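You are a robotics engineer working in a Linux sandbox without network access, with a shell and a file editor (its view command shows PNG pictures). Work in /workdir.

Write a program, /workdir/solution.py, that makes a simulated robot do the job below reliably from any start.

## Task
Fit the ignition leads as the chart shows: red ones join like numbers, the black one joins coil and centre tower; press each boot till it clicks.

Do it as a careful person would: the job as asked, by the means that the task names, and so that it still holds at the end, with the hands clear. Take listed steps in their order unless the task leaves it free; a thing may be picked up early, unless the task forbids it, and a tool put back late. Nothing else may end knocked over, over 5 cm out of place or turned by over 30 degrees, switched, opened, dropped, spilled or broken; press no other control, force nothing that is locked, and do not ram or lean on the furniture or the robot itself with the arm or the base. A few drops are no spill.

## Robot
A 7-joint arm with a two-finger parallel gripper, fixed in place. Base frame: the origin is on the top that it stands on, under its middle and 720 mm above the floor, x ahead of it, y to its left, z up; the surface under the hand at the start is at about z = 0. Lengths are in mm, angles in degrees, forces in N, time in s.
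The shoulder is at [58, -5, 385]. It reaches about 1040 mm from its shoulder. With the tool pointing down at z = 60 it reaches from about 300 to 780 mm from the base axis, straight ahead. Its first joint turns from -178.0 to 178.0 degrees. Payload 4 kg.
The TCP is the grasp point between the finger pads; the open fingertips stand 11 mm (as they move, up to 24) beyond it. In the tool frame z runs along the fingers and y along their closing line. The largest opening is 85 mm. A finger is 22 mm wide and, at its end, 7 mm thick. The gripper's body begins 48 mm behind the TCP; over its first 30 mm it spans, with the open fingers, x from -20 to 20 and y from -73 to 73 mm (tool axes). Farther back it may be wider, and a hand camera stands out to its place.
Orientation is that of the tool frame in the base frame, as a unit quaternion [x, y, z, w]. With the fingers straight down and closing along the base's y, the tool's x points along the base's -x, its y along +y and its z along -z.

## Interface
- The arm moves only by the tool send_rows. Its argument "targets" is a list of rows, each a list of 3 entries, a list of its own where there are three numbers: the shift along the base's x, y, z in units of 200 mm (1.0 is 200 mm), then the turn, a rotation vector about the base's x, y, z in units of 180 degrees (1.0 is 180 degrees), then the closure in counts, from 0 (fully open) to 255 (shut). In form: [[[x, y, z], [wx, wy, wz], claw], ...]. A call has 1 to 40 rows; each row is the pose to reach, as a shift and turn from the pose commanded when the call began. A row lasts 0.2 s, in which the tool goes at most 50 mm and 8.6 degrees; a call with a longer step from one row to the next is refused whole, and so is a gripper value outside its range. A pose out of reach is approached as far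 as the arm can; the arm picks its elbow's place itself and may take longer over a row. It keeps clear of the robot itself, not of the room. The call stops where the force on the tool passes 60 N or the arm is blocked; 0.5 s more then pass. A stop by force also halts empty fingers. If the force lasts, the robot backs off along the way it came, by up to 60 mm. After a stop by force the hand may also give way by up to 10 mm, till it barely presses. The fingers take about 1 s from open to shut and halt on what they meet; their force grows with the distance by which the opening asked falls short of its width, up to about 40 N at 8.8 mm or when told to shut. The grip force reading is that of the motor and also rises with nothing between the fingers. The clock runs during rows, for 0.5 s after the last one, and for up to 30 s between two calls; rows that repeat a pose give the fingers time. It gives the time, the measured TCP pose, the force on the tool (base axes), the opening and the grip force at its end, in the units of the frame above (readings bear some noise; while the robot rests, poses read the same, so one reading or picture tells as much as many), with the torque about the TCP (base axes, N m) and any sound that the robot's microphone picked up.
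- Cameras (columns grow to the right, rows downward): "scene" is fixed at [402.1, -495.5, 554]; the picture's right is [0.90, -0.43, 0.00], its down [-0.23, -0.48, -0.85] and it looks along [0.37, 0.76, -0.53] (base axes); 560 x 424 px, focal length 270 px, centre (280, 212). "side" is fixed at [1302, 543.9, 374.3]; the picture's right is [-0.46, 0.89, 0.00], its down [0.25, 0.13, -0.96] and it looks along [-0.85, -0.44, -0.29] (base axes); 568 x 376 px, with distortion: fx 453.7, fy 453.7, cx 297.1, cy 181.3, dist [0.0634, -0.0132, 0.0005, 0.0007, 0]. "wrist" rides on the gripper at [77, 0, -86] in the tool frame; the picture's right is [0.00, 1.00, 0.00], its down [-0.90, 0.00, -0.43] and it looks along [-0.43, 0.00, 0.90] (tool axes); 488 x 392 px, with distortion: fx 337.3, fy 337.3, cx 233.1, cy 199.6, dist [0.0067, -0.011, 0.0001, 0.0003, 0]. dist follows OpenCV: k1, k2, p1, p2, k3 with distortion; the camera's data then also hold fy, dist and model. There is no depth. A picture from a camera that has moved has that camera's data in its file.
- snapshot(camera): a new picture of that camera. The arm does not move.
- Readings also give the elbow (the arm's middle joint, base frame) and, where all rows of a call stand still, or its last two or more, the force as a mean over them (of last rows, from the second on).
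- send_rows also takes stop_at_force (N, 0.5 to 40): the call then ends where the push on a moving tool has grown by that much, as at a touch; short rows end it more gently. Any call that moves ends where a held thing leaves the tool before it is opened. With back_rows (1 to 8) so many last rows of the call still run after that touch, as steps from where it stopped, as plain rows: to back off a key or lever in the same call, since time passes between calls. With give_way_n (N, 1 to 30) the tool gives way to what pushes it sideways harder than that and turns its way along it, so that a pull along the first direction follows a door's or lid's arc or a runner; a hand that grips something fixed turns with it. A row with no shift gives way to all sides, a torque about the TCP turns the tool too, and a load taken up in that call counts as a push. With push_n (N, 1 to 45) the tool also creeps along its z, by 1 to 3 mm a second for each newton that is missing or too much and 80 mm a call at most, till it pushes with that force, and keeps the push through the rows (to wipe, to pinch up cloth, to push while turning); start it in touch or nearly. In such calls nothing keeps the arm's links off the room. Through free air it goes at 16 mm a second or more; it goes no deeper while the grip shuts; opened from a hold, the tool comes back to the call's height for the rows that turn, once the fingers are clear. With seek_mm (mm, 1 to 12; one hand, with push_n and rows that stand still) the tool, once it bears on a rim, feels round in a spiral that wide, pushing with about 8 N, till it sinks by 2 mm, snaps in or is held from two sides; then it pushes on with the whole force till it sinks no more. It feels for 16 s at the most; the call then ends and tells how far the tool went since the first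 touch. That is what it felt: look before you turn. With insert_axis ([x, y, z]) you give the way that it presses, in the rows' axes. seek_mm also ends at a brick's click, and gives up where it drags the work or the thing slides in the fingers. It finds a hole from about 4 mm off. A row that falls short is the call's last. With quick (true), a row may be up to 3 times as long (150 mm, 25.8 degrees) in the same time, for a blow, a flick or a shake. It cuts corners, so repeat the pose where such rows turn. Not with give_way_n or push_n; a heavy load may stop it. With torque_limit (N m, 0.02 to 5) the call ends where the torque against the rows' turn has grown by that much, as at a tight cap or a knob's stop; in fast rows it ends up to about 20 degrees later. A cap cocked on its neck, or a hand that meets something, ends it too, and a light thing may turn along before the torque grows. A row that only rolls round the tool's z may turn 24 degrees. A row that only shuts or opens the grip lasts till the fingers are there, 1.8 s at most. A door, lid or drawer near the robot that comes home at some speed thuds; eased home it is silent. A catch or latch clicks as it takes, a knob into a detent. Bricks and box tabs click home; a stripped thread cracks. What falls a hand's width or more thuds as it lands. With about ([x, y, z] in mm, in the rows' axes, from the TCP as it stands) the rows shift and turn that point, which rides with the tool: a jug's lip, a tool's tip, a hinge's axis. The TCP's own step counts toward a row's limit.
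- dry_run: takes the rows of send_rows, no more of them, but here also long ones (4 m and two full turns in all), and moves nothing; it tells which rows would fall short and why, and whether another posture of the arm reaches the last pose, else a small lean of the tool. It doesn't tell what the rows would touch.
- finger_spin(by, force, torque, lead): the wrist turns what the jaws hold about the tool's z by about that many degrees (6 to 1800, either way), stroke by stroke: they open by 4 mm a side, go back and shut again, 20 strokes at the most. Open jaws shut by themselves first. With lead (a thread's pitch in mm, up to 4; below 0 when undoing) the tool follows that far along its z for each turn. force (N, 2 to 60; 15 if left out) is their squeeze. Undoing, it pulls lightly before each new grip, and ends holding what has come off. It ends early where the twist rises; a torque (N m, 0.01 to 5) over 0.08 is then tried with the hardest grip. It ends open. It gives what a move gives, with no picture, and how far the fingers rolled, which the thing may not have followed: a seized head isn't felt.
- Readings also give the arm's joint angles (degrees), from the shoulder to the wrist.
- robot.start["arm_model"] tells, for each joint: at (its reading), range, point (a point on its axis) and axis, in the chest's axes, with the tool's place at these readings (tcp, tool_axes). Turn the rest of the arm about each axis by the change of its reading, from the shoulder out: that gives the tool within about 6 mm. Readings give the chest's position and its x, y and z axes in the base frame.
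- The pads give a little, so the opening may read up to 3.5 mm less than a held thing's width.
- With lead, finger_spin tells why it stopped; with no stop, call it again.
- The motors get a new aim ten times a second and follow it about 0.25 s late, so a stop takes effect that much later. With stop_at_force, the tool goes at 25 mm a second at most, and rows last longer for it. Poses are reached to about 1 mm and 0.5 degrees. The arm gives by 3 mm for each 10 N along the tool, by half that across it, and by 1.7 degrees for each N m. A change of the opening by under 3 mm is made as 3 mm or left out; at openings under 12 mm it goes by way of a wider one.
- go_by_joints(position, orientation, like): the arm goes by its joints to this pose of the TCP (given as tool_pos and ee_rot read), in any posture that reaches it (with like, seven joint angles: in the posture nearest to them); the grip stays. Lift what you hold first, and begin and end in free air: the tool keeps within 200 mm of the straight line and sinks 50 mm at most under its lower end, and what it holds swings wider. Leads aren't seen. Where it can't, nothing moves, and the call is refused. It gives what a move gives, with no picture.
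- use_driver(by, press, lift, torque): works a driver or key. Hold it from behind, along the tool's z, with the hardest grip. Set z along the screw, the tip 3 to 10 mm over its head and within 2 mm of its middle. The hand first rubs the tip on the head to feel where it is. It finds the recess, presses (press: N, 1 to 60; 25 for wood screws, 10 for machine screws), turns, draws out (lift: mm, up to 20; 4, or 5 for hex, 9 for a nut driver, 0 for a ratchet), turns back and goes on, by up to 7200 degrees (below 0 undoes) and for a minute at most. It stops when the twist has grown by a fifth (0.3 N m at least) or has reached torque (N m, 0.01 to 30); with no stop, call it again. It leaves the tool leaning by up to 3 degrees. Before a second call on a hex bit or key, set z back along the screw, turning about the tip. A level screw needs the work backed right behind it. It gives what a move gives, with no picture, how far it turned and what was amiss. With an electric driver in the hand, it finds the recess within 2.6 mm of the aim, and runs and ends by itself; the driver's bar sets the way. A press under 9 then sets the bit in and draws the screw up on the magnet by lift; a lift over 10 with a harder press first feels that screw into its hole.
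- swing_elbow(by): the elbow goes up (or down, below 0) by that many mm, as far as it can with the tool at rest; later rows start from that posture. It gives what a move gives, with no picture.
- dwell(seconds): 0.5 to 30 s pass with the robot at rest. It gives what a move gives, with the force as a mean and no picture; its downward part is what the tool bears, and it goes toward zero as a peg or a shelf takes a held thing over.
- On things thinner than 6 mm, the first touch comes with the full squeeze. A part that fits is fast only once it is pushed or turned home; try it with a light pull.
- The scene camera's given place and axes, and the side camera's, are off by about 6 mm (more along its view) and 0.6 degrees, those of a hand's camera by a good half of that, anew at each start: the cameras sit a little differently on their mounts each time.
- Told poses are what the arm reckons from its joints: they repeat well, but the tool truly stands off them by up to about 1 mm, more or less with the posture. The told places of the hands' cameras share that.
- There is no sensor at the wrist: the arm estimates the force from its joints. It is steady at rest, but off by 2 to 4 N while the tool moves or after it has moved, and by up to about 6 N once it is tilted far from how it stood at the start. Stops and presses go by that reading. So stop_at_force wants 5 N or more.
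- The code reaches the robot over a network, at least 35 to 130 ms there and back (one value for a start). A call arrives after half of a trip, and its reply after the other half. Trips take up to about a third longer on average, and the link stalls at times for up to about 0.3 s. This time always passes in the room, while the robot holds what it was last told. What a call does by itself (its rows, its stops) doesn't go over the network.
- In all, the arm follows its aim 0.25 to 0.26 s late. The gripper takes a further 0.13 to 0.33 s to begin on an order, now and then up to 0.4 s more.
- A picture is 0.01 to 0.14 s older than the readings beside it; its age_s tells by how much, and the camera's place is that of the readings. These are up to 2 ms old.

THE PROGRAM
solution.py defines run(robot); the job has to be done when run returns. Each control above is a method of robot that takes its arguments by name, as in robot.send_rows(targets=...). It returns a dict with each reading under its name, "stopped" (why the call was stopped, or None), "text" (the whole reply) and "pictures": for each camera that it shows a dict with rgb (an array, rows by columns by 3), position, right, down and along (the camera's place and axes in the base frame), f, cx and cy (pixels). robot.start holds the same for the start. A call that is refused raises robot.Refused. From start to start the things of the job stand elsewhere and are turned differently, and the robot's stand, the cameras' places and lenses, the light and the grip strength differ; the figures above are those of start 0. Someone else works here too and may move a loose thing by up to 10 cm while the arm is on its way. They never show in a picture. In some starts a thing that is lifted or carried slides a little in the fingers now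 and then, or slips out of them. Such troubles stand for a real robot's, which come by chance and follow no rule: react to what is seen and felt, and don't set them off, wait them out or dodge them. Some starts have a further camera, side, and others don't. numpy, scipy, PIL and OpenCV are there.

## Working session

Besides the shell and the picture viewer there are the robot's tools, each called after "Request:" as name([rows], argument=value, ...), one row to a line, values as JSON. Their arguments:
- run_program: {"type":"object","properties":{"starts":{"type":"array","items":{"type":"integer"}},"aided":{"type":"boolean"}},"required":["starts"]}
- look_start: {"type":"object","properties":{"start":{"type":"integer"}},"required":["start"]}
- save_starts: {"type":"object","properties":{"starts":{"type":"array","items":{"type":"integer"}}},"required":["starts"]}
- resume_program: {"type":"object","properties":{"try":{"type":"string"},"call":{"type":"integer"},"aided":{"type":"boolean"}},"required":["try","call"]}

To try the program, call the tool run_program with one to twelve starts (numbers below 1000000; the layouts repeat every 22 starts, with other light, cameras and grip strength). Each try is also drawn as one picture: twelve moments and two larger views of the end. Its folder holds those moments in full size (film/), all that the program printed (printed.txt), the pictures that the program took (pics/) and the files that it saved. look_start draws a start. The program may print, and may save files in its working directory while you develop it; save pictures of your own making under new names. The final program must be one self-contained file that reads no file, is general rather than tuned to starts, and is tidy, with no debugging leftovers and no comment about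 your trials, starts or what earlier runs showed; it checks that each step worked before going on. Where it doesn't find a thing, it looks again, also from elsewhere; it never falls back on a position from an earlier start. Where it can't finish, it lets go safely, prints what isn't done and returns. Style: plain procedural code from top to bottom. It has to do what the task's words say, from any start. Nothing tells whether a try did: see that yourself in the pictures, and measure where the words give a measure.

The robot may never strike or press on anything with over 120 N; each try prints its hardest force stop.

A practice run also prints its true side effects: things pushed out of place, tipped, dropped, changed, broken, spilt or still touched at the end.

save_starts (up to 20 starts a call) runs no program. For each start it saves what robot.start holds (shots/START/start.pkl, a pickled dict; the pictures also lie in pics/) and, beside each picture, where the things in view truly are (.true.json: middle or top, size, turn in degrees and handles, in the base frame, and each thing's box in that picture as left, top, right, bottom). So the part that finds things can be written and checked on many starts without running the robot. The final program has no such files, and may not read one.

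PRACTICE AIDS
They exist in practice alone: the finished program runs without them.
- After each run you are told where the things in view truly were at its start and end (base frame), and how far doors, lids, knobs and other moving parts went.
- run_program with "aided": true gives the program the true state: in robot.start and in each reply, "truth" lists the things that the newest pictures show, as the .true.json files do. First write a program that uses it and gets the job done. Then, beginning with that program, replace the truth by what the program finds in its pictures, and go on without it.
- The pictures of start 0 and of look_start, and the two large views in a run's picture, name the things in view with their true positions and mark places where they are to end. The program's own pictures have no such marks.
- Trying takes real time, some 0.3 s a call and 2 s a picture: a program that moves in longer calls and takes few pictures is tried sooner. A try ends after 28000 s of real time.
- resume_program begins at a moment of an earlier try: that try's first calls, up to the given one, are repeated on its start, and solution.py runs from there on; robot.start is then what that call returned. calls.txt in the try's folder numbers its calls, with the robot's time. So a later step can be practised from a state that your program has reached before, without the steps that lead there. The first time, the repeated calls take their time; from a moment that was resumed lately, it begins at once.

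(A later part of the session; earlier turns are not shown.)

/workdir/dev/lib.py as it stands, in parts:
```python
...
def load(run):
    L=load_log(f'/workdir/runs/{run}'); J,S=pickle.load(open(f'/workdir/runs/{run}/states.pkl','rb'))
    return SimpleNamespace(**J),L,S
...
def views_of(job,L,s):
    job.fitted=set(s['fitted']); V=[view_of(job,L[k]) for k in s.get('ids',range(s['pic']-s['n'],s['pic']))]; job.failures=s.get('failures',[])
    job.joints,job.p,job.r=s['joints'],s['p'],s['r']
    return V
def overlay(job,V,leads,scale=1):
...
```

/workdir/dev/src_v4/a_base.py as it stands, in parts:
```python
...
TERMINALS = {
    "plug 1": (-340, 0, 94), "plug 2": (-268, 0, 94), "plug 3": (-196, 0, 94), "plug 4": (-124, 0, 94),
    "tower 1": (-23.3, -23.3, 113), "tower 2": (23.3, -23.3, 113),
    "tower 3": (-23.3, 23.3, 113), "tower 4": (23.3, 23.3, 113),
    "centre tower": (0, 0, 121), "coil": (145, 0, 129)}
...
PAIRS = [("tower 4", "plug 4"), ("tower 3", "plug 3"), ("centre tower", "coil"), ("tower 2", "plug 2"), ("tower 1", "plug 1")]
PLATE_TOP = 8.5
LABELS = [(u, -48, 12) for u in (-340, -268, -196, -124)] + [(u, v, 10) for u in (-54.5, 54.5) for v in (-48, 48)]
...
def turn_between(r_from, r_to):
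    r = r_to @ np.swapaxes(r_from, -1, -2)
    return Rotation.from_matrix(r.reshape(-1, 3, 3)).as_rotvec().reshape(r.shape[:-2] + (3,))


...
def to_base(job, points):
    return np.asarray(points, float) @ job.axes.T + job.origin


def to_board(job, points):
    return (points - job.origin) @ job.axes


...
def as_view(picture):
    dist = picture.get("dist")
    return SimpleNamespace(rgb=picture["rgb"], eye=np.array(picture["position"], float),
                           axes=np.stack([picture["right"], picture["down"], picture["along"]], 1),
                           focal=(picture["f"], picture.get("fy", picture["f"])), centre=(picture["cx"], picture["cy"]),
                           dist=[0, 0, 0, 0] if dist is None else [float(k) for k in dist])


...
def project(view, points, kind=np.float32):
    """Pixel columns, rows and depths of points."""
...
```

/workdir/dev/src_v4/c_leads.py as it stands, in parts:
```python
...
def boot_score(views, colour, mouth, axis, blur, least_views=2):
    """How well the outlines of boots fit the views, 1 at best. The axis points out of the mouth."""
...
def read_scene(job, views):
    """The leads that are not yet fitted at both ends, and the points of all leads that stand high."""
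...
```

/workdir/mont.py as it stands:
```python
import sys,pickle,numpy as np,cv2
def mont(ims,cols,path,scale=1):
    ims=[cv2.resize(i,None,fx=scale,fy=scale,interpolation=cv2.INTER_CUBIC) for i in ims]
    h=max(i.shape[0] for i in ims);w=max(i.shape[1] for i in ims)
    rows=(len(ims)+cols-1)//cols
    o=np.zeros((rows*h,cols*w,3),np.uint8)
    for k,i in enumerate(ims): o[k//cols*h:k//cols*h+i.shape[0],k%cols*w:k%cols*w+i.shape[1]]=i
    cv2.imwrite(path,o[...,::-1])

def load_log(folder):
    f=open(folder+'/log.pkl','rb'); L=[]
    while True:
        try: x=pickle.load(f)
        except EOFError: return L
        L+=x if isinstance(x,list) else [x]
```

```bash
cd /workdir && cat src/c_leads.py src/b_board.py
```

```text
# ---------------------------------------------------------------- finding the leads

CABLE = {"red": 455, "black": 265}
BOOT_LENGTH = 50
SEATED = 19
BOOT_PROFILE = np.array([(2, 8.8), (8, 8.4), (15, 8.3), (22, 8.3), (29, 8.5), (34, 8.8), (39, 7.5), (44, 6.0), (49, 4.8),
                         (56, 4.0)])
EDGE_BIAS = {"red": 0.0, "black": 0.5}
NO_CABLES = cKDTree([(0, 0, 9999)])


def read_light(job, views):
    """The colour of the grey plug block, by which all pictures are balanced."""
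    spots = to_base(job, grid((-304, -232, -160), np.arange(-20, 21, 5), [42]))
    job.grey = np.nanmedian(np.concatenate([sample(v, v.rgb.astype(np.float32), spots, np.nan) for v in views]), 0)


def outline(mask, unknown):
    """Signed distance in pixels to the edge of a mask, above 0 inside, from a mask of twice the size."""
    inside = cv2.distanceTransform(np.uint8(mask), cv2.DIST_L2, 5)
    outside = cv2.distanceTransform(np.uint8(~mask), cv2.DIST_L2, 5)
    signed = np.clip(np.where(mask, inside - 0.5, 0.5 - outside), -200, 200) / 2
    return [cv2.resize(np.float32(image), None, fx=0.5, fy=0.5, interpolation=cv2.INTER_AREA) for image in (signed, ~unknown)]


def wide_parts(mask, radius):
    """The parts of a mask that a disc of this radius fits into."""
    cores = cv2.distanceTransform(np.uint8(mask), cv2.DIST_L2, 5) > radius
    return cv2.distanceTransform(np.uint8(~cores), cv2.DIST_L2, 5) < radius + 8


def finger_tip(opening):
    """How far the fingertips stand beyond the TCP."""
    return 23.3 - 12.3 * (opening / 85) ** 2.5


def finger_mask(job, view, shape):
    """Where the robot's own fingers are, in a picture of twice the size."""
    mask, half = np.zeros(shape, np.uint8), max(job.opening, 17) / 2
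    for side in (-1, 1):
        corners = np.concatenate([grid((-13, 13), side * np.array((half - 2.5, half + 9.5)), [finger_tip(2 * half) + 2]),
                                  grid((-20, 20), side * np.array((half - 4.5, half + 33.5)), [-40])])
        pixels = np.stack(project(view, job.at + corners @ job.at_r.T)[:2], 1)
        cv2.fillConvexPoly(mask, cv2.convexHull(np.int32(2 * pixels)), 1)
    return mask > 0


def find_colours(job, view):
    """Give a view its maps of red and black: distance to the edge, whether it can tell, and the board's depth."""
    height, width = view.rgb.shape[:2]
    cols, rows = np.meshgrid(np.arange(width), np.arange(height))
    rays = np.stack([(cols - view.centre[0]) / view.focal[0], (rows - view.centre[1]) / view.focal[1], np.ones(cols.shape)], -1) @ view.axes.T
    depth = board_depth(job, view.eye, rays)
    behind = to_board(job, view.eye + rays * depth[..., None])[..., :2]
    parts = [cv2.dilate(np.uint8(norm(behind - TERMINALS[name][:2]) < 50), np.ones((5, 5))) for name in ("centre tower", "coil")]
    balanced = np.stack(channels(view, 0.5), -1) / np.float32(job.grey + 4)
    r, g, b, on_cap, on_coil = [cv2.resize(image, None, fx=2, fy=2) for image in (*cv2.split(balanced), *parts)]
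    bright, dim = np.maximum(np.maximum(r, g), b), np.minimum(np.minimum(r, g), b)
    red = r / np.maximum(g, b) > 1.7 + 0.8 * on_cap
    fingers = finger_mask(job, view, red.shape)
    black = (3 * bright - 2 * dim < 0.85) & ~red & ~fingers
    under_red = cv2.dilate(np.uint8(red), np.ones((7, 7))) > 0
    dark_ground = wide_parts(black, 44) | black & (on_coil > 0)
    view.maps = {"red": cv2.merge(outline(red & ~fingers, fingers) + [depth]),
                 "black": cv2.merge(outline(black, fingers | under_red & ~black | dark_ground) + [depth])}
    return view


def measure(view, colour, points):
    """How deep inside that colour points appear (mm, below 0 outside), and whether the view can tell."""
    cols, rows, depth = project(view, points)
    signed, known, board = np.moveaxis(lookup(view.maps[colour], cols, rows), -1, 0)
    return (signed + EDGE_BIAS[colour]) * depth / view.focal[0], (known > 0.99) & (depth > 60) & (depth < board + 4)


def thickness(views, colour, points):
    """The radius of lead that all views allow round points; -99 where fewer than two can tell."""
    least, count = np.full(len(points), 99, np.float32), np.zeros(len(points), int)
    left = np.arange(len(points))
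    for view in views:
        inside, known = measure(view, colour, points[left])
        least[left] = np.minimum(least[left], np.where(known, inside, 99))
        count[left] += known
        left = left[least[left] > -8]
    return np.where(count >= 2, least, -99)


def carve(job, views, colour):
    """Points over the bench that lie in leads of a colour, with the thickness there."""
    points = to_base(job, grid(np.arange(-560, 440, 8), np.arange(-400, 200, 8), np.arange(-92, 380, 8)))
    points = points[thickness(views, colour, points) > -6]
    points = points[room_round(job, points, for_hand=False) > -4]
    points = (points[:, None] + grid(*[(-8 / 3, 0, 8 / 3)] * 3)).reshape(-1, 3)
    thick = thickness(views, colour, points)
    return points[thick > 0.5], thick[thick > 0.5]


def distance_to(p, boxes, cylinders):
    room = np.full(p.shape[:-1], 999, np.float32)
    x, y, z = np.float32(np.moveaxis(p, -1, 0))
    gaps = [[np.maximum(a - c, c - b) for a, b, c in zip(low, high, (x, y, z))] for low, high in boxes]
    gaps += [[np.hypot(x - x0, y - y0) - radius, np.maximum(z - high, low - z)] for x0, y0, radius, low, high in cylinders]
    for gap in gaps:
        room = np.minimum(room, np.sqrt(sum(np.maximum(g, 0) ** 2 for g in gap)) + np.minimum(np.max(gap, 0), 0))
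    return room


def room_round(job, points, for_hand=True):
    """Distance from points to the bench, the board and the robot's stand; for the hand also to
    the fitted boots, the space of the chart and the wall behind it."""
    p = to_board(job, points)
    posts = [(u, v, 9, 0, z + 20) if for_hand and name in job.fitted else (u, v, 4.5, 0, z)
             for name, (u, v, z) in TERMINALS.items()]
    room = np.minimum(distance_to(p, BOXES, CYLINDERS + posts), distance_to(points, STAND_BOXES, STAND_CYLINDERS))
    if not for_hand:
        return np.minimum(room, np.maximum(p[..., 2], -240 - p[..., 1]))
    chart = np.minimum(np.maximum((75 + 0.5 * p[..., 2] - p[..., 1]) * 0.89, p[..., 2] - 275), 320 - p[..., 1])
    return np.minimum(np.minimum(room, chart), np.maximum(p[..., 2], -310 - p[..., 1]))


def boot_score(views, colour, mouth, axis, blur, least_views=2):
    """How well the outlines of boots fit the views, 1 at best. The axis points out of the mouth."""
    total, count = 0, 0
    back, radius = BOOT_PROFILE[:, :1], BOOT_PROFILE[:, 1:]
    for view in views:
        ray = unit(mouth - 20 * axis - view.eye)
        side = unit(np.cross(axis, ray))
        ahead = np.cross(side, axis) * -np.sign((axis * ray).sum(-1, keepdims=True))
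        spine = mouth[:, None] - back * axis[:, None]
        rim = [mouth + 8.3 * (np.cos(a) * ahead + np.sin(a) * side) for a in (-0.8, -0.4, 0, 0.4, 0.8)]
        edge = np.concatenate([spine + radius * side[:, None], spine - radius * side[:, None], np.stack(rim, 1)], 1)
        inside, known = measure(view, colour, np.concatenate([edge, spine[:, 1::2]], 1))
        miss = np.concatenate([inside[:, :-5], np.minimum(inside[:, -5:] - 0.7 * radius[1::2, 0], 0)], 1) / blur
        fit = 1 - np.where(miss > 0, 1, 2.5) * miss ** 2 / (miss ** 2 + np.where(miss > 0, 1, 2.5))
        weight = known * np.r_[np.ones(20), np.full(5, 2), np.ones(5)]
        total, count = total + (weight * fit).sum(1), count + weight.sum(1)
    return total / np.maximum(count, 35 * least_views)


def climb(score, x, spread, rounds=12, tries=48):
    """Improve each row of x by random steps that get smaller. Gives the rows and their scores."""
    random = np.random.default_rng(0)
    for k in range(rounds):
        steps = random.normal(size=(tries, 1, x.shape[1])) * spread * 0.08 ** (k / rounds) * random.uniform(0.2, 1, (tries, 1, 1))
        steps[0] = 0
        scores = score((x + steps).reshape(-1, x.shape[1])).reshape(tries, -1)
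        x = x + steps[scores.argmax(0), 0]
    return x, scores.max(0)


def fit_boots(views, colour, mouths, axes, blur, spread=3.0):
    def score(x):
        axis = unit(x[:, 3:])
        return boot_score(views, colour, x[:, :3] + 20 * axis, axis, blur)

    x, scores = climb(score, np.c_[mouths - 20 * axes, axes], np.repeat((spread, spread / 18), 3), rounds=16)
    return x[:, :3] + 20 * unit(x[:, 3:]), unit(x[:, 3:]), scores


def best_apart(mouths, axes, scores, count):
    """Indices of the best boots that are not the same boot twice."""
    kept = []
    middles = mouths - 20 * axes
    for k in np.argsort(-scores)[:3000]:
        if all(norm(middles[k] - middles[j]) > (16 if axes[k] @ axes[j] > 0.7 else 0) for j in kept):
            kept.append(k)
            if len(kept) == count:
                break
    return kept


def find_boots(job, views, colour, points, thick):
    """Boots of a colour among carved points, best first."""
    order = np.argsort(-thick)[:np.count_nonzero(thick > 5.3)]
    seeds = points[order[rank_in_cell(points[order] // 7) == 0][:1500]]
    k = np.arange(240) + 0.5
    ways = np.stack([np.cos(2.39996 * k), np.sin(2.39996 * k), 0 * k], 1) * np.sqrt(1 - (k / 120 - 1) ** 2)[:, None] + np.outer(k / 120 - 1, UP)
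    axes, mouths = np.tile(ways, (len(seeds), 1)), (seeds[:, None] + 17 * ways).reshape(-1, 3)
    for back, least in ((46, -1.5), (5, 1.5), (30, 2.5)):
        keep = thickness(views, colour, mouths - back * axes) > least
        mouths, axes = mouths[keep], axes[keep]
    if not len(mouths):
        return []
    scores = [boot_score(views, colour, mouths[k:k + 5000], axes[k:k + 5000], 3.0) for k in range(0, len(mouths), 5000)]
    keep = best_apart(mouths, axes, np.concatenate(scores), 40 if colour == "red" else 24)
    mouths, axes, _ = fit_boots(views, colour, mouths[keep], axes[keep], 2.5, 5.0)
    mouths, axes, scores = fit_boots(views, colour, mouths, axes, 1.5, 2.0)
    boots = []
    for k in np.argsort(-scores):
        middle = mouths[k] - 18 * axes[k]
        if scores[k] > 0.4 and all(norm(middle - b.mouth + 18 * b.axis) > 14 for b in boots):
            boots.append(SimpleNamespace(colour=colour, mouth=mouths[k], axis=axes[k], score=scores[k], on=None))
            rest_on_bench(boots[-1])
    return boots


def rest_on_bench(boot):
    """Correct a boot that seems to be sunk a little into the bench."""
    ends = np.array([boot.mouth, boot.mouth - 34 * boot.axis])
    sunk = 8.5 * norm(boot.axis[:2]) - ends[:, 2]
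    if 0 < sunk.max() < 7:
        ends[:, 2] += sunk if abs(boot.axis[2]) < 0.1 else sunk.max()
        boot.mouth, boot.axis = ends[0], unit(ends[0] - ends[1])


def rank_in_cell(cells):
    """For each row, how many rows before it are the same."""
    keys = cells @ 211.0 ** np.arange(cells.shape[1])
    order = np.argsort(keys, kind="stable")
    ranks = np.empty(len(keys), int)
    ranks[order] = np.arange(len(keys)) - np.searchsorted(keys[order], keys[order])
    return ranks


def trace(job, views, boot, ends, others=NO_CABLES):
    """Follow the cable from a boot for its known length, shunning the cables of other leads.
    Gives a cost and a path to each of the ends, and last those of the best way to anywhere."""
    steps = round(CABLE[boot.colour] / 10)
    bends = np.array([(0, 0)] + [(size * np.cos(a), size * np.sin(a)) for size, n in ((0.1, 6), (0.22, 10), (0.4, 12))
                                 for a in np.arange(n) * 2 * np.pi / n + size])
    paths, ways, costs = (boot.mouth - BOOT_LENGTH * boot.axis)[None, None], -boot.axis[None], np.zeros(1)
    found = [(np.inf, None)] * len(ends)
    for step in range(1, steps + 3):
        first, second = across(ways)
        ways = unit(ways[:, None] + bends[:, :1] * first[:, None] + bends[:, 1:] * second[:, None])
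        points = paths[:, -1:] + 10 * ways
        seen = 0
        costs = costs[:, None] + 14 * norm(bends) ** 2
        for view in views:
            inside, known = measure(view, boot.colour, points)
            costs = costs + np.where(known, np.minimum(np.maximum(3.2 - inside, 0) ** 2 / 8, 3), 0.25) * 4 / len(views)
            seen = seen + known
        costs, points, ways = (costs + 0.5 * (seen < 2)).ravel(), points.reshape(-1, 3), ways.reshape(-1, 3)
        order = np.argsort(costs)
        order = order[rank_in_cell(np.c_[points[order] // 4, ways[order] // 0.25]) == 0]
        keep = order[np.argsort(costs[order] + 1.5 * rank_in_cell(points[order] // 24))[:260]]
        paths, ways = np.concatenate([paths[keep // len(bends)], points[keep, None]], 1), ways[keep]
        costs = (costs[keep] + np.clip(-3 - room_round(job, points[keep], for_hand=False), 0, 10)
                 + 4 * (others.query(points[keep], distance_upper_bound=9)[0] < 9))
        for k, end in enumerate(ends if step >= steps - 3 else ()):
            total = (costs + (norm(paths[:, -1] - end.mouth + BOOT_LENGTH * end.axis) / 5) ** 2 + 10 * (1 - ways @ end.axis)
                     + 2 * (step - CABLE[boot.colour] / 10) ** 2)
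            if total.min() < found[k][0]:
                found[k] = (total.min(), paths[total.argmin()])
    return found + [(costs.min(), paths[costs.argmin(), :-2])]


def centred(views, colour, cable):
    """A traced cable, moved onto the middle of what the views show."""
    aside, rise = grid(np.arange(-6, 6.1, 0.75), np.arange(-10, 10.1, 1)).T
    first, second = across(unit(np.gradient(cable, axis=0)))
    points = cable[:, None] + aside[:, None] * first[:, None] + rise[:, None] * second[:, None]
    costs = 0.002 * (aside ** 2 + rise ** 2)
    for view in views:
        inside, known = measure(view, colour, points)
        costs = costs + np.where(known, np.minimum(np.maximum(4.5 - inside, 0) ** 2, 16), 1)
    return points[np.arange(len(cable)), costs.argmin(1)]


def colour_for(name):
    return "black" if name in ("coil", "centre tower") else "red"


def boot_on(job, name):
    """The boot as it stands when pressed home on a terminal."""
    mouth = to_base(job, TERMINALS[name]) - SEATED * UP
    return SimpleNamespace(colour=colour_for(name), mouth=mouth, axis=-UP, score=0.8, on=name)


def is_bare(job, views, name):
    """Whether the views show a terminal bare (True) or with its boot on (False); None if they don't tell."""
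    points = to_base(job, TERMINALS[name]) + np.outer((5, 10, 15), UP)
    bare, covered = 0, 0
    for view in views:
        (red, known), (black, _) = measure(view, "red", points), measure(view, "black", points)
        own = red if colour_for(name) == "red" else black
        bare, covered = bare + (known & (np.maximum(red, black) < -3)).sum(), covered + (known & (own > 3)).sum()
    return True if bare >= max(3, covered / 2) else False if covered >= 5 and not bare else None


def best_links(links, count):
    """The cheapest choice of so many links (cost, ends, path) that share no end; each one short costs 400."""
    best = (400 * count, [])
    for k, link in enumerate(links if count else ()):
        if link[0] * count < best[0]:
            cost, rest = best_links([other for other in links[k + 1:] if not set(other[1]) & set(link[1])], count - 1)
            best = min(best, (link[0] + cost, [link] + rest), key=lambda choice: choice[0])
    return best


def find_leads(job, views, colour, boots):
    """Pair loose boots with each other, and with fitted boots whose other end is loose, by their cables."""
    open_pairs = [pair for pair in PAIRS if colour_for(pair[0]) == colour and not job.fitted >= set(pair)]
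    ends = [boot_on(job, name) for pair in open_pairs for name in pair if name in job.fitted] + boots
    traces = [trace(job, views, end, ends) for end in ends]
    links = []
    for i, end in enumerate(ends):
        if end.on or end.score > 0.6 and traces[i][-1][0] < 200:
            links.append((-100 if end.on else 380 - 100 * end.score, [i], traces[i][-1][1]))
        for j in range(i + 1, len(ends)):
            (cost, path), (other, _) = sorted([traces[i][j], traces[j][i]], key=lambda way: way[0])
            cost += 0.1 * min(other, 300) + 150 * (1.8 - end.score - ends[j].score)
            if cost < 300 and not ends[j].on:
                links.append((cost - 400 * bool(end.on), [i, j], path if path is traces[i][j][1] else path[::-1]))
    leads = [SimpleNamespace(colour=colour, ends=[ends[i] for i in chosen], cable=centred(views, colour, path), cost=cost)
             for cost, chosen, path in best_links(sorted(links, key=lambda link: link[0]), len(open_pairs))[1]]
    whole = [lead.cable for lead in leads if len(lead.ends) == 2]
    for lead in leads:
        if whole and len(lead.ends) == 1:
            lead.cable = centred(views, colour, trace(job, views, lead.ends[0], [], cKDTree(np.concatenate(whole)))[-1][1])
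    return leads


def read_scene(job, views):
    """The leads that are not yet fitted at both ends, and the points of all leads that stand high."""
    leads, high = [], [np.full((1, 3), 9999.0)]
    for colour in CABLE:
        standing = np.array([boot_on(job, name).mouth + 20 * UP for name in job.fitted if colour_for(name) == colour] + [(0, 0, 9999)])
        points, thick = carve(job, views, colour)
        high.append(points[(points[:, 2] > 40) & (thick > 1.5)][::2])
        boots = [boot for boot in find_boots(job, views, colour, points, thick)
                 if norm(standing - boot.mouth + 20 * boot.axis).min() > 25]
        leads += find_leads(job, views, colour, boots[:14])
    return SimpleNamespace(views=views, leads=leads, high=np.concatenate(high))


def plate_patch(job, view, image, u, v, half, step):
    """A square of the plate round a board point, as seen from straight above."""
    offsets = np.arange(-half, half + step / 2, step)
    points = (grid(offsets, offsets, [0]) + (u, v, PLATE_TOP)).reshape(len(offsets), -1, 3)
    return sample(view, image, to_base(job, points), np.nan)


def spot_labels(job, view, reach):
    """The white number labels that a view shows within reach of their places: (index, column, row)."""
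    white = view.rgb.min(2).astype(np.float32)
    step, found = 0.5, []
    for k, (u, v, half) in enumerate(LABELS):
        if hidden(job, view, to_base(job, grid([u - half, u + half], [v - half, v + half], [PLATE_TOP]))).any():
            continue
        patch = plate_patch(job, view, white, u, v, half + 3 + reach, step)
        if np.isnan(patch).any():
            continue
        a, b = np.meshgrid(*[np.arange(-half - 3, half + 3.1, step)] * 2)
        beyond = np.maximum(np.abs(a), np.abs(b)) - half
        edge = np.float32(-np.sign(beyond) * (np.abs(beyond) < 2.6))
        sides = [cv2.matchTemplate(patch, edge * (side > 0) * (np.abs(along) < half - 1) / (10 * half / step), cv2.TM_CCORR)
                 for side, along in ((a, b), (-a, b), (b, a), (-b, a))]
        score = cv2.resize(sum(sides) + 2 * np.min(sides, 0), None, fx=5, fy=5, interpolation=cv2.INTER_CUBIC)
        i, j = np.unravel_index(score.argmax(), score.shape)
        if min(side[i // 5, j // 5] for side in sides) > 0.22 * patch.max():
            seen = (u + (i - 2) * step / 5 - reach, v + (j - 2) * step / 5 - reach, PLATE_TOP)
            found.append((k, *project(view, to_base(job, seen))[:2]))
    return found


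def calibrate(job, raw_views):
    """Fit the board's place and the hand camera's mounting to the labels. False if they don't fit."""
    places = np.array([(u, v, PLATE_TOP) for u, v, _ in LABELS])

    def misses(x, spots):
        place_board(job, *x[:3])
        errors = [np.stack(project(remounted(view, x[3:]), to_base(job, places[seen[:, 0].astype(int)]), float)[:2], 1) - seen[:, 1:]
                  for view, seen in zip(raw_views, spots) if len(seen)]
        return np.concatenate([np.concatenate(errors).ravel(), x[3:] / (15, 15, 15, 25, 25, 25)])

    x = np.r_[job.origin[:2], job.yaw, np.zeros(6)]
    for reach in (18, 8, 3):
        spots = [np.array(spot_labels(job, remounted(view, x[3:]), reach), float) for view in raw_views]
        if sum(map(len, spots)) < 8:
            return False
        x = least_squares(misses, x, args=(spots,), loss="cauchy", f_scale=reach / 6).x
        errors = np.abs(misses(x, spots)[:-6])
    job.mount_error = x[3:]
    return np.median(errors) < 0.6 and len(errors) >= 32
```

```bash
cd /workdir && ls runs | tail -30; cat dev/iss.sh; cat runs/019_start43/dev.txt | cut -c1-200 | head -120
```

```text
016_start19
016_start2
016_start20
016_start4
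016_start6
016_start7
017_start0
017_start13
017_start14
017_start16
017_start17
017_start18
017_start21
017_start3
017_start5
017_start8
017_start9
018_start20
019_start24
019_start26
019_start29
019_start34
019_start37
019_start40
019_start42
019_start43
019_start56
019_start62
019_start64
019_start67
#!/bin/sh
for d in runs/$1_start*; do echo "== $d $(tail -1 $d/printed.txt)"; grep -E " ! |take.*False|look_closely.*False|beside|stuck|swing|cable grip|draw_aside|is_bare.*True|plan_fit.*None|cost [0-9]{3}|cost [4-9][0-9]\." $d/dev.txt | sed 's/; the commanded pose is now the measured one//; s/out of reach, approached as far as the arm can: //; s/(1 is at the shoulder)//; s/, cpu [0-9.]*//' | sed "s,; the commanded pose.*got,,; s,the force on the tool changed by as much as was asked,FORCE," | grep -v "joint 4 at" | cut -c1-${2:-200}; done
  25.1 calibrate [pic 6, cpu 0.6] True [398.2 408.5   0. ] 44.79 [-1.2  3.1  2.1 -3.8 -4.7  1.3]
  38.8 read_scene [pic 10, cpu 4.6] scene 0 high 470
        red -5  0.94 [-437.  -99.    8.] z0.00 |  0.93 [ 115. -138.    8.] z0.00
        red -1  0.94 [ 266. -175.    8.] z0.00 |  0.94 [-287. -186.    8.] z0.00
        red 13  0.91 [ 120. -224.    8.] z0.00 |  0.90 [-433. -252.    8.] z0.00
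        red 28  0.96 [ 228. -245.    8.] z0.00 |  0.70 [-302.  -94.    8.] z0.00
        black 89  0.86 [-133. -100.    8.] z0.00 |  0.81 [ 230. -116.    8.] z0.00
  38.8 plan_fit [pic 10, cpu 0.9] plug 4 mouth [-302.  -94.    8.] slant 45 roll -0 depth 6.5 open 30 head 80 trail -34 e0 long 0 grasp -2.1 cost -1.7
  56.2 look_closely [pic 13, cpu 0.4] True score 0.71 moved [ 1.7  0.1 -0. ] open 30 err [-0.   2.2 -0.5] tilt 90 true 89
  63.9 draw_aside [pic 13, cpu 0.0] [ 0.2  1.  -0. ]
  65.0   ! stopped in row 2: the force on the tool changed by as much as was asked; the commanded pose now lies on the row's line, as far along as the tool got [] [-1.2  0.6  2. ] [  62.6   74.8   40.
  65.0 take [pic 13, cpu 0.0] False w 20.9 miss [ 1.3 -0.4 -3.9] held 0.0 0.0
  71.0 put_back [pic 13, cpu 0.0] 
  88.1 read_scene [pic 17, cpu 4.5] scene 1 high 404
        red -3  0.94 [-434.  -95.    8.] z0.00 |  0.92 [ 117. -138.    8.] z0.00
        red -0  0.95 [-287. -186.    8.] z0.00 |  0.94 [ 267. -175.    8.] z0.00
        red 12  0.92 [-433. -253.    8.] z0.00 |  0.91 [ 120. -224.    8.] z0.00
        red 29  0.95 [ 227. -245.    8.] z0.00 |  0.69 [-299.  -73.    8.] z0.00
        black 141  0.76 [-133.  -98.    8.] z0.00 |  0.75 [ 230. -116.    1.] z-0.10
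  88.1 plan_fit [pic 17, cpu 0.8] plug 4 mouth [-299.  -73.    8.] slant 35 roll 12 depth 4.5 open 30 head 80 trail -34 e0 long 0 grasp 13.7 cost 14.0
 105.9 look_closely [pic 20, cpu 0.3] True score 0.73 moved [1.7 0.4 0. ] open 26 err [ 0.2  2.3 -0.5] tilt 90 true 89
 110.7   ! stopped in row 4: the force on the tool changed by as much as was asked; the commanded pose now lies on the row's line, as far along as the tool got [] [-2.2  0.5  3.5] [  52.9   67.1   36.
 115.0 draw_aside [pic 20, cpu 0.0] [-0.2 -1.   0. ]
 116.2   ! stopped in row 3: the force on the tool changed by as much as was asked; the commanded pose now lies on the row's line, as far along as the tool got [] [-1.3  2.4  3.1] [  50.    67.1   37.
 116.2 take [pic 20, cpu 0.0] False w 20.9 miss [ 5.6  0.6 -9.2] held 0.0 0.0
 119.2 put_back [pic 20, cpu 0.0] 
 136.4 read_scene [pic 24, cpu 3.9] scene 2 high 375
        red -1  0.95 [-287. -186.    8.] z0.00 |  0.93 [ 266. -175.    8.] z0.00
        red 1  0.94 [-436.  -91.    8.] z0.00 |  0.92 [ 117. -138.    8.] z0.00
        red 16  0.90 [-433. -252.    8.] z0.00 |  0.90 [ 120. -224.    8.] z0.00
        red 18  0.95 [ 227. -245.    8.] z0.00 |  0.76 [-300.  -80.    8.] z0.00
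        black 115  0.80 [-133.  -97.    8.] z0.00 |  0.77 [ 230. -116.    8.] z0.00
 136.4 plan_fit [pic 24, cpu 0.8] plug 4 mouth [-300.  -80.    8.] slant 25 roll -0 depth 6.5 open 30 head 80 trail -34 e0 long 0 grasp 11.8 cost 12.5
 149.8 read_scene [pic 27, cpu 7.1] scene 3 high 4788
        red 9  0.91 [-436.  -92.    8.] z0.00 |  0.90 [ 117. -138.    8.] z0.00
        red 13  0.93 [ 266. -175.    8.] z0.00 |  0.91 [-286. -186.    8.] z0.00
        red 21  0.90 [ 120. -224.    8.] z0.00 |  0.88 [-433. -253.    8.] z0.00
        red 25  0.95 [ 227. -245.    8.] z0.00 |  0.76 [-300.  -80.    8.] z0.00
        black 100  0.81 [-133. -100.   14.] z0.17 |  0.77 [ 230. -116.    8.] z0.00
 149.8 plan_fit [pic 27, cpu 1.0] plug 4 mouth [-433. -253.    8.] slant 45 roll -0 depth 6.5 open 30 head 70 trail -42 e0 long 0 grasp 0.0 cost 4.7
 169.2 look_closely [pic 30, cpu 0.4] True score 0.94 moved [ 2.5  0.9 -0. ] open 30 err [0.7 1.6 0.5] tilt 90 true 90
 174.8 take [pic 30, cpu 0.0] True w 16.9 miss [ 0.1 -0.2 -0.8] held [ 8.7  0.  34.6] 45.3
 184.4   above [pic 31]  w 16.9 true-model centre [0.7 0.6 0.9] tilt 1
 194.4 press [pic 31, cpu 0.0] home 3.2:0,0,0 6.6:2,0,3 10.7:2,-1,5 12.4:2,-1,8 14.0:2,-2,14 19.7:1,0,10*
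 215.2 read_scene [pic 35, cpu 3.7] scene 4 high 582
        red -341 plug 4 0.80 [-124.    0.   75.] z-1.00 |  0.89 [ 156. -255.    7.] z-0.63
        red 0  0.94 [-287. -186.    8.] z0.00 |  0.93 [ 266. -175.    8.] z0.00
        red 7  0.95 [-436.  -91.    8.] z0.00 |  0.85 [ 117. -138.    8.] z0.00
        red 17  0.95 [ 227. -245.    8.] z0.00 |  0.77 [-300.  -80.    8.] z0.00
        black 113  0.78 [-133. -100.    8.] z0.00 |  0.74 [ 230. -116.    8.] z0.00
 215.2 plan_fit [pic 35, cpu 0.2] tower 4 mouth [ 156. -255.    7.] slant 45 roll -35 depth 6.5 open 30 head 50 trail -171 e0 long 0 grasp 0.8 cost 7.9
 231.7 look_closely [pic 38, cpu 0.4] True score 0.87 moved [ 0.8  1.5 -0. ] open 26 err [-0.1  1.6  0.3] tilt 51 true 52
 238.2 take [pic 38, cpu 0.0] True w 16.6 miss [-0.6  0.   0.1] held [10.1 -0.  33.3] 44.6
 245.4   above [pic 39]  w 16.9 true-model centre [ 1.2  0.3 -0.2] tilt 1
 256.6 press [pic 39, cpu 0.0] home 3.9:0,0,0 7.0:0,1,2 8.9:0,2,5 12.4:-1,0,6 13.4:-1,-3,12 14.8:-1,-3,17 18.5:-1,-2,18*
 275.4 read_scene [pic 43, cpu 4.5] scene 5 high 621
        red -1  0.95 [-436.  -91.    8.] z0.00 |  0.91 [ 116. -138.    8.] z0.00
        red 4  0.93 [-287. -186.    8.] z0.00 |  0.92 [ 267. -175.    8.] z0.00
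        red 40  0.93 [ 226. -245.    8.] z0.00 |  0.66 [-298.  -79.    8.] z-0.29
        black 126  0.77 [-133.  -98.    8.] z0.00 |  0.75 [ 230. -116.    1.] z-0.14
 275.4 plan_fit [pic 43, cpu 0.8] plug 3 mouth [-298.  -79.    8.] slant 45 roll 11 depth 6.5 open 30 head 80 trail -30 e0 long 0 grasp -1.1 cost -1.0
 293.3 look_closely [pic 46, cpu 0.4] True score 0.89 moved [ 0.8 -1.4  0.4] open 23 err [0.  1.5 0.5] tilt 90 true 90
 298.4   ! stopped in row 4: the force on the tool changed by as much as was asked; the commanded pose now lies on the row's line, as far along as the tool got [] [-2.3  0.6  0.9] [  54.9   74.3   39.
 302.8 draw_aside [pic 46, cpu 0.0] [-0.2 -1.   0. ]
 304.0   ! stopped in row 3: the force on the tool changed by as much as was asked; the commanded pose now lies on the row's line, as far along as the tool got [] [-2.   1.8  0.7] [  52.4   74.6   39.
 304.0 take [pic 46, cpu 0.0] False w 20.9 miss [ 5.6  1.4 -6. ] held [10.1 -0.  33.3] 44.6
 307.0 put_back [pic 46, cpu 0.0] 
 322.2 read_scene [pic 50, cpu 3.8] scene 6 high 594
        red -2  0.95 [-435.  -90.    8.] z0.00 |  0.90 [ 117. -138.    8.] z0.00
        red 1  0.95 [-286. -186.    8.] z0.00 |  0.92 [ 266. -175.    8.] z0.00
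        red 47  0.94 [ 226. -245.    8.] z0.00 |  0.59 [-302.  -97.    8.] z-0.20
        black 96  0.81 [-133.  -98.    8.] z0.00 |  0.77 [ 230. -116.    8.] z0.00
 322.2 plan_fit [pic 50, cpu 0.6] plug 3 mouth [-302.  -97.    8.] slant 35 roll -0 depth 6.5 open 30 head 80 trail -30 e0 long 0 grasp 4.0 cost 4.1
 335.6 read_scene [pic 53, cpu 7.5] scene 7 high 8707
        red 16  0.89 [-435.  -90.    8.] z0.00 |  0.87 [ 117. -138.    8.] z0.00
        red 22  0.92 [ 266. -175.    8.] z0.00 |  0.87 [-286. -186.    8.] z0.00
        red 47  0.94 [ 226. -245.    8.] z0.00 |  0.63 [-303.  -97.    8.] z0.00
        black 110  0.77 [-132. -101.   15.] z0.20 |  0.77 [ 230. -116.    8.] z0.00
 335.6 plan_fit [pic 53, cpu 0.8] plug 3 mouth [-303.  -97.    8.] slant 35 roll -0 depth 6.5 open 30 head 80 trail -30 e0 long 0 grasp 9.9 cost 10.7
 353.9 look_closely [pic 55, cpu 0.3] True score 0.68 moved [ 1.4  0.2 -0. ] open 30 err [-0.7  1.8  0.5] tilt 90 true 90
 357.2   ! stopped in row 4: the force on the tool changed by as much as was asked; the commanded pose now lies on the row's line, as far along as the tool got [] [-2.1  0.2  1.1] [  50.6   62.6   22.
 361.7 draw_aside [pic 55, cpu 0.0] [ 0.1  1.  -0. ]
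 362.9   ! stopped in row 2: the force on the tool changed by as much as was asked; the commanded pose now lies on the row's line, as far along as the tool got [] [-1.2  0.1  1.1] [  52.9   62.4   21.
 362.9 take [pic 55, cpu 0.0] False w 20.2 miss [ 2.8 -0.4 -4.1] held [10.1 -0.  33.3] 44.6
 369.0 put_back [pic 55, cpu 0.0] 
 382.4 read_scene [pic 59, cpu 4.2] scene 8 high 761
        red -4  0.93 [-435.  -89.    8.] z0.00 |  0.93 [ 117. -138.    8.] z0.00
        red 0  0.94 [-287. -186.    8.] z0.00 |  0.94 [ 267. -175.    8.] z0.00
        red 29  0.95 [ 225. -244.    8.] z0.00 |  0.70 [-301.  -73.    8.] z0.00
        black 81  0.81 [-133.  -96.    8.] z0.00 |  0.79 [ 230. -115.    8.] z0.00
 382.4 plan_fit [pic 59, cpu 0.6] plug 3 mouth [-435.  -89.    8.] slant 35 roll -0 depth 6.5 open 30 head 90 trail -23 e0 long 0 grasp 12.7 cost 15.3
 399.5 read_scene [pic 62, cpu 6.8] scene 9 high 4105
        red 68  0.94 [ 267. -175.    8.] z0.00 |  0.68 [-286. -187.   13.] z0.14
        red 70  0.95 [ 225. -244.    8.] z0.00 |  0.53 [-299.  -74.    8.] z-0.15
        red 76  0.76 [ 117. -138.    8.] z0.00 |  0.67 [-435.  -89.    8.] z0.00
        black 173  0.60 [-423.   71.  185.] z-0.53 |  0.56 [-435. -103.  177.] z-0.63
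 399.5 plan_fit [pic 62, cpu 0.7] plug 3 mouth [-299.  -74.    8.] slant 45 roll 12 depth 6.5 open 30 head 80 trail -30 e0 long 0 grasp 13.0 cost 13.0
 418.9 look_closely [pic 65, cpu 0.4] True score 0.82 moved [ 0.5 -0.1  0.1] open 30 err [0.5 1.4 0.5] tilt 90 true 90
 422.2   ! stopped in row 4: the force on the tool changed by as much as was asked; the commanded pose now lies on the row's line, as far along as the tool got [] [-1.5  0.7  1.9] [  42.1   68.3   18.
 426.6 draw_aside [pic 65, cpu 0.0] [-0.2 -1.   0. ]
 427.9   ! stopped in row 3: the force on the tool changed by as much as was asked; the commanded pose now lies on the row's line, as far along as the tool got [] [-2.8  3.3  2. ] [  40.    68.5   18.
 427.9 take [pic 65, cpu 0.0] False w 20.5 miss [ 5.4  5.1 -6.5] held [10.1 -0.  33.3] 44.6
 430.9 put_back [pic 65, cpu 0.0] 
 444.8 read_scene [pic 69, cpu 4.4] scene 10 high 691
        red -4  0.94 [-436.  -86.    8.] z0.00 |  0.92 [ 117. -138.    8.] z0.00
        red 1  0.95 [-287. -186.    8.] z0.00 |  0.93 [ 267. -175.    8.] z0.00
        red 57  0.94 [ 225. -245.    8.] z0.00 |  0.53 [-285.  -96.   -0.] z-0.10
        black 114  0.82 [-133.  -97.   12.] z0.11 |  0.75 [ 230. -115.    1.] z-0.10
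 444.8 plan_fit [pic 69, cpu 0.7] plug 3 mouth [-436.  -86.    8.] slant 45 roll 12 depth 4.5 open 30 head 90 trail -23 e0 long 0 grasp 12.2 cost 12.2
 462.9 read_scene [pic 72, cpu 6.8] scene 11 high 3352
        red 63  0.93 [ 267. -175.    8.] z0.00 |  0.69 [-286. -187.   13.] z0.13
        red 64  0.94 [ 225. -245.    8.] z0.00 |  0.56 [-302.  -90.   15.] z0.19
        red 64  0.79 [ 117. -138.    8.] z0.00 |  0.71 [-436.  -86.    8.] z0.00
        black 165  0.75 [ 230. -116.    1.] z-0.10 |  0.67 [-133. -101.   15.] z0.20
 462.9 plan_fit [pic 72, cpu 0.8] plug 3 mouth [-436.  -86.    8.] slant 55 roll 12 depth 4.5 open 30 head 90 trail -23 e0 long 0 grasp 14.8 cost 14.8
 482.0 look_closely [pic 75, cpu 0.4] True score 0.95 moved [2.2 0.2 0. ] open 30 err [0.2 1.7 0.5] tilt 90 true 90
 487.1 take [pic 75, cpu 0.0] True w 17.6 miss [ 0.1  0.3 -0.7] held [ 4.2 -0.  37.7] 55.1
 497.0   above [pic 76]  w 17.6 true-model centre [0.  0.6 0.7] tilt 2
 507.1 press [pic 76, cpu 0.0] home 3.3:0,0,0 5.9:1,-1,2 9.2:2,-3,3 12.8:2,-1,6 14.0:2,-1,11 19.1:2,-2,10*
 527.8 read_scene [pic 80, cpu 4.2] scene 12 high 943
```

```bash
cd /workdir && python dev/show.py runs/019_start43 "[56,57,58,59,60,61,62,63,65]" 3 1.0 && cat dev/t10.py dev/show.py
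```

```text
from lib import *
for run,ks in eval(sys.argv[1]):
    job,L,S=load(run); print(run); SS=[x for x in S if x['kind']=='scene']; job.arm.limits[1,0]=-25; job.misses=dict.fromkeys(PAIRS,0)
    for k in ks:
        if k>=len(SS): break
        V=views_of(job,L,SS[k]); sc=read_scene(job,V); t=time.process_time()
        plan,_=plan_next(job,sc,next_pair(job))
        print('  %d %.1fs %s'%(k,time.process_time()-t,plan and show(job,plan)))
        if plan and len(sys.argv)>2: breakdown(job,sc,plan)
import sys; sys.path[:0]=['dev','.']
from mont import *
L=load_log(sys.argv[1])
ids=eval(sys.argv[2]) if len(sys.argv)>2 else range(len(L))
ims=[]
for k in ids:
    im=L[k]['rgb'].copy(); cv2.putText(im,str(k),(4,18),0,.6,(255,255,255),2); ims.append(im)
mont(ims,int(sys.argv[3]) if len(sys.argv)>3 else 4,'m.png',float(sys.argv[4]) if len(sys.argv)>4 else .85)
```

View /workdir/m.png

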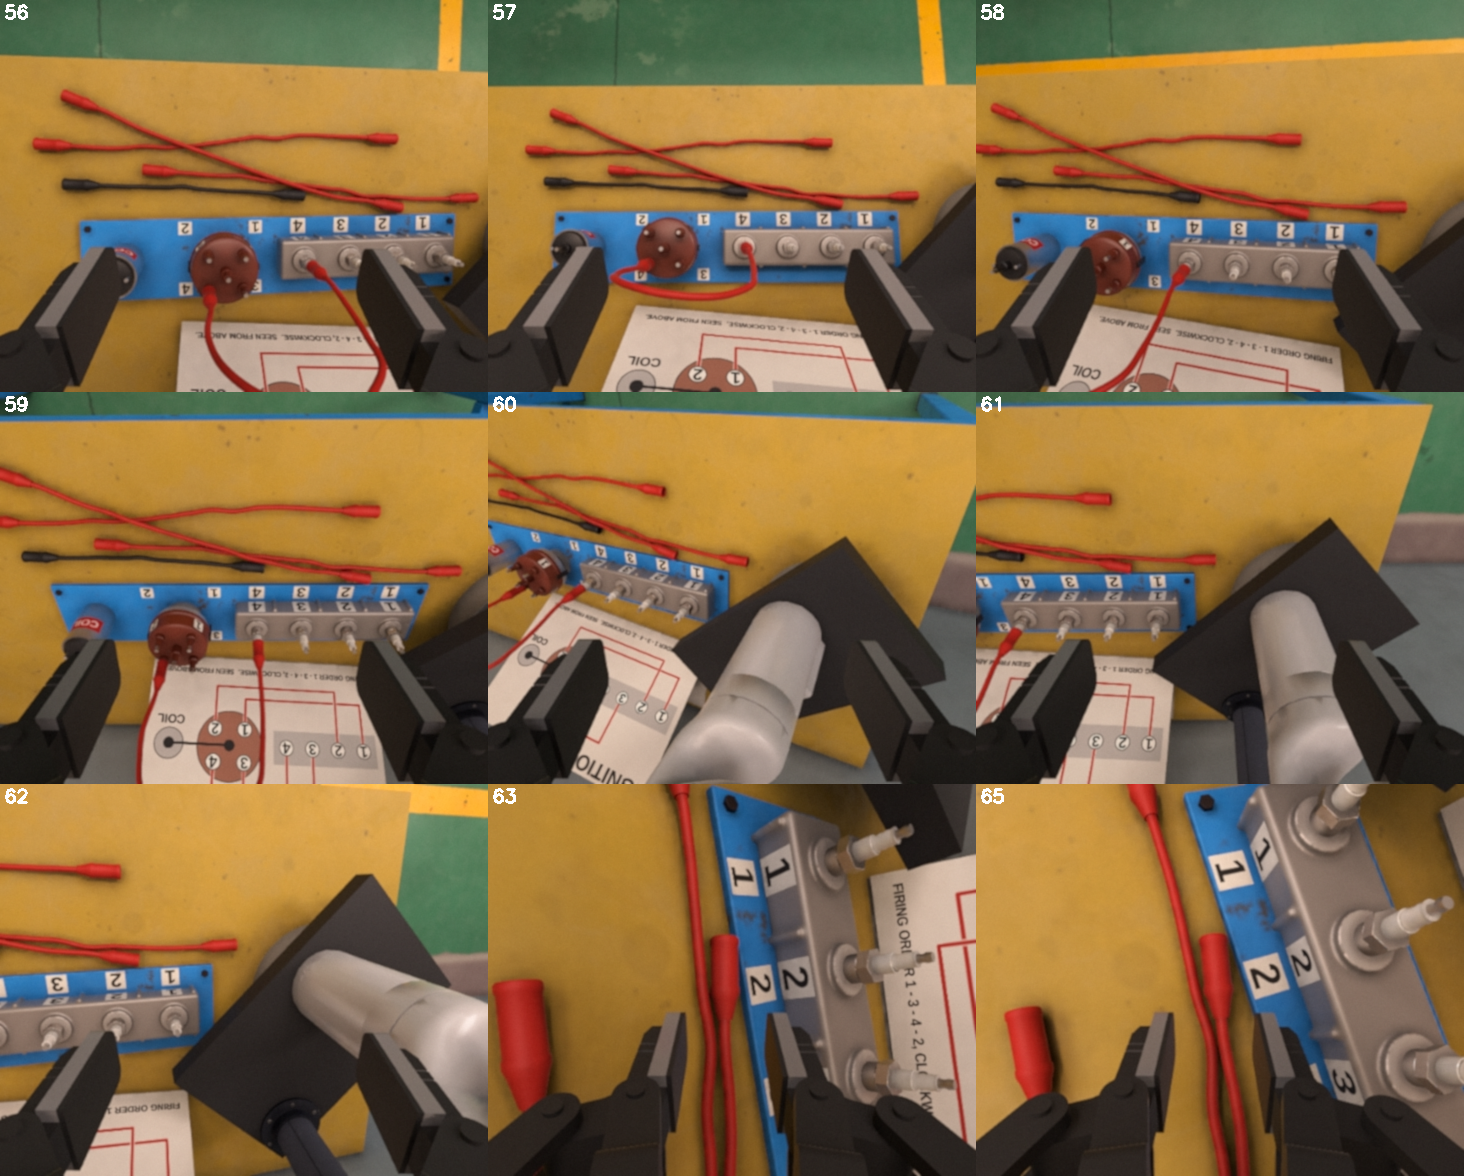

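```bash
cd /workdir/dev && cat lib.py && cat > t21.py <<'EOF'
from lib import *
job,L,S=load(sys.argv[1]); SS=[x for x in S if x['kind']=='scene']; job.misses=dict.fromkeys(PAIRS,0)
k=int(sys.argv[2])
V0=views_of(job,L,SS[k-1]); sc=read_scene(job,V0)
V=views_of(job,L,SS[k]); print(SS[k]['ids'])
for l in sc.leads:
    for e in l.ends:
        if e.on: continue
        print(l.colour,to_board(job,e.mouth).round(),[round(float(boot_score([v],l.colour,e.mouth[None],e.axis[None],1.5,0.01)[0]),2) for v in V])
for i in SS[k]['ids']: print(i, L[i].get('age_s'), L[i]['t'], to_board(job,np.array(L[i]['position'])).round())
EOF
export OMP_NUM_THREADS=1 OPENBLAS_NUM_THREADS=1; python t21.py 019_start43 9
```

```text
import sys,glob,pickle,time
sys.path[:0]=['/workdir','/workdir/dev']
from mont import mont, load_log
for f in sorted(glob.glob('/workdir/src/[a-y]_*.py')): exec(compile(open(f).read(),f,'exec'))
np.set_printoptions(suppress=True,precision=1,linewidth=200)
def load(run):
    L=load_log(f'/workdir/runs/{run}'); J,S=pickle.load(open(f'/workdir/runs/{run}/states.pkl','rb'))
    return SimpleNamespace(**J),L,S
def view_of(job,p):
    job.at,job.at_r,job.opening=p['P'],p['R'],p['opening']
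    return find_colours(job,remounted(as_view(p),job.mount_error))
def views_of(job,L,s):
    job.fitted=set(s['fitted']); V=[view_of(job,L[k]) for k in s.get('ids',range(s['pic']-s['n'],s['pic']))]; job.failures=s.get('failures',[])
    job.joints,job.p,job.r=s['joints'],s['p'],s['r']
    return V
def overlay(job,V,leads,scale=1):
    ims=[]
    for v in V:
        im=v.rgb.copy()
        for n,l in enumerate(leads):
            col=[(0,255,0),(0,255,255),(255,0,255),(255,255,255),(0,0,255),(0,128,255)][n%6]
            c,r,_=project(v,l.cable)
            for a,b in zip(c,r): cv2.circle(im,(int(round(a)),int(round(b))),1,col,-1)
            for e in l.ends:
                c,r,_=project(v,np.array([e.mouth,e.mouth-45*e.axis])); cv2.line(im,(int(c[0]),int(r[0])),(int(c[1]),int(r[1])),col,1); cv2.circle(im,(int(c[0]),int(r[0])),3,col,1)
        ims.append(im)
    return ims
def from_pics(run):
    import json
    L=[]
    for f in sorted(glob.glob(f'/workdir/runs/{run}/pics/*_wrist.png')):
        p=json.load(open(f[:-4]+'.json')); p['rgb']=cv2.imread(f)[...,::-1].copy(); L.append(p)
    job=SimpleNamespace(fitted=set(),opening=85,failures=[])
    v=as_view(L[0]); ref=pickle.load(open('/workdir/runs/014_start0/states.pkl','rb'))[0]
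    for p in L:
        v=as_view(p); p['R']=v.axes@ref['camera_r'].T; p['P']=v.eye-p['R']@ref['camera_p']; p['opening']=85
    L=L[1:]
    import re
    x=[float(a) for a in re.findall(r'-?\d+\.\d*',open(f'/workdir/runs/{run}/dev.txt').readline().split('True')[1])]
    place_board(job,x[0],x[1],x[3]); raw=[as_view(p) for p in L[:7]]; calibrate(job,raw); read_light(job,[remounted(v,job.mount_error) for v in raw])
    return job,L
def show(job,o): return "%s mouth %s slant %d roll %.0f depth %.1f open %d head %d trail %d e%d long %d grasp %.1f cost %.1f" % (o.name, to_board(job, o.grasp.boot.mouth).round(), o.grasp.slant, np.degrees(np.arcsin(o.grasp.r[2,1])), o.grasp.depth, o.grasp.opening, o.heading, o.trail, o.early, o.grasp.long_way, o.grasp.cost, o.cost)
def breakdown(job,sc,o):
    g=o.grasp; cables=cables_apart_from(sc,line_of(o.lead)); cb=cables_beside(sc,g.boot)
    lift=way_up(g.p,g.r); carry=way_to_seat(job,*lift[0],o.seat,o.seat_r,o.trail if o.hangs_free else None,o.early)
    legs=[(w,cb,30,m) for w,m in zip(way_in(g.p,g.r,g.inward),(8,8,0,0))]+[(w,cables,17,2) for w in lift+carry]+[((o.seat,o.seat_r),cables,24,1)]+[(w,cables,24,0) for w in way_out(o.seat,o.seat_r)]
    j=job.joints; last=(job.p,job.r)
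    for k,(w,c,op,m) in enumerate(legs):
        ps,rs=trail_of(last,[(w[0][None],w[1][None])],14,g.long_way if k==0 else 0); last=w
        j,room,links=follow(job.arm,j,ps,rs)
        print('     leg %d %s hand %.1f rigid %.1f arm %.0f low %.0f room %.0f %s'%(k,to_board(job,w[0]).round(),hand_cost(job,c,ps,rs,op,m).max(),hand_cost(job,NO_CABLES,ps,rs,op,m).max(),c.query(links)[0].min(),room_round(job,links[:,:,1:]).min(),room[0],j[0].round()))
[56, 57, 58, 59, 60, 61, 62]
red [-435.  -89.    8.] [0.76, 0.76, 0.94, 0.76, -0.28, 0.14, 0.3]
red [ 117. -138.    8.] [0.96, 0.75, 0.73, 0.76, -0.3, 0.0, 0.0]
red [-287. -186.    8.] [0.72, 0.65, 0.91, 0.7, -0.25, 0.07, 0.51]
red [ 267. -175.    8.] [0.88, 0.56, 0.9, 0.7, 0.0, 0.0, 0.0]
red [ 225. -244.    8.] [0.94, 0.64, 0.53, 0.74, 0.0, 0.0, 0.0]
red [-301.  -73.    8.] [0.5, 0.6, 0.72, 0.49, -0.39, -0.05, 0.32]
black [-133.  -96.    8.] [0.78, 0.7, 0.81, 0.31, -0.63, -0.3, 0.0]
black [ 230. -115.    8.] [0.65, 0.3, 0.23, 0.14, 0.0, 0.0, 0.0]
56 0.037 375.9 [  42. -135.  530.]
57 0.027 377.7 [-89. -19. 609.]
58 0.049 379.9 [-243. -172.  530.]
59 0.02 382.4 [ -89. -379.  449.]
60 0.028 390.6 [-591. -353.  470.]
61 0.043 393.0 [-424. -356.  470.]
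62 0.031 395.2 [-313. -177.  469.]
```

```bash
cd /workdir/dev && cat > t22.py <<'EOF'
from lib import *
job,L,S=load(sys.argv[1]); SS=[x for x in S if x['kind']=='scene']; job.misses=dict.fromkeys(PAIRS,0)
k=int(sys.argv[2])
V0=views_of(job,L,SS[k-1]); sc=read_scene(job,V0)
V=views_of(job,L,SS[k])
ims=overlay(job,V,sc.leads)
for im,v in zip(ims,V):
    c,r,_=project(v,to_base(job,[(u,w,PLATE_TOP) for u,w,_ in LABELS]+list(TERMINALS.values())))
    for a,b in zip(c,r): cv2.circle(im,(int(round(a)),int(round(b))),2,(0,0,255),-1)
mont(ims[3:],2,'/workdir/m.png',1.5)
for i in SS[k]['ids']:
    p=L[i]; v=as_view(p); print(i, p['R'].T@(v.eye-p['P']), np.degrees(turn_between(p['R']@job.camera_r,v.axes)))
EOF
export OMP_NUM_THREADS=1 OPENBLAS_NUM_THREADS=1; python t22.py 019_start43 9; sed -n 1,400p ../runs/019_start43/calls.txt | awk '$0 ~ /38[2-9]\.|39[0-9]\./' | cut -c1-200
```

```text
56 [ 76.1  -0.5 -85.6] [-0. -0. -0.]
57 [ 75.7  -0.7 -85.7] [-0.   0.1 -0. ]
58 [ 75.8  -0.4 -85.5] [ 0.1  0.1 -0. ]
59 [ 76.2  -0.5 -85.5] [-0.1  0.1  0. ]
60 [ 76.5  -0.  -85.4] [-0.   0.2 -0. ]
61 [ 76.   -0.2 -85.2] [-0.1  0.   0. ]
62 [ 75.6  -0.8 -85.6] [-0.1  0.1 -0.1]
234 382.4 s send_rows
235 382.5 s snapshot
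236 390.6 s send_rows
237 390.7 s snapshot
238 393.0 s send_rows
239 393.1 s snapshot
240 395.2 s send_rows
241 395.3 s snapshot
242 397.6 s send_rows
243 399.5 s go_by_joints
```

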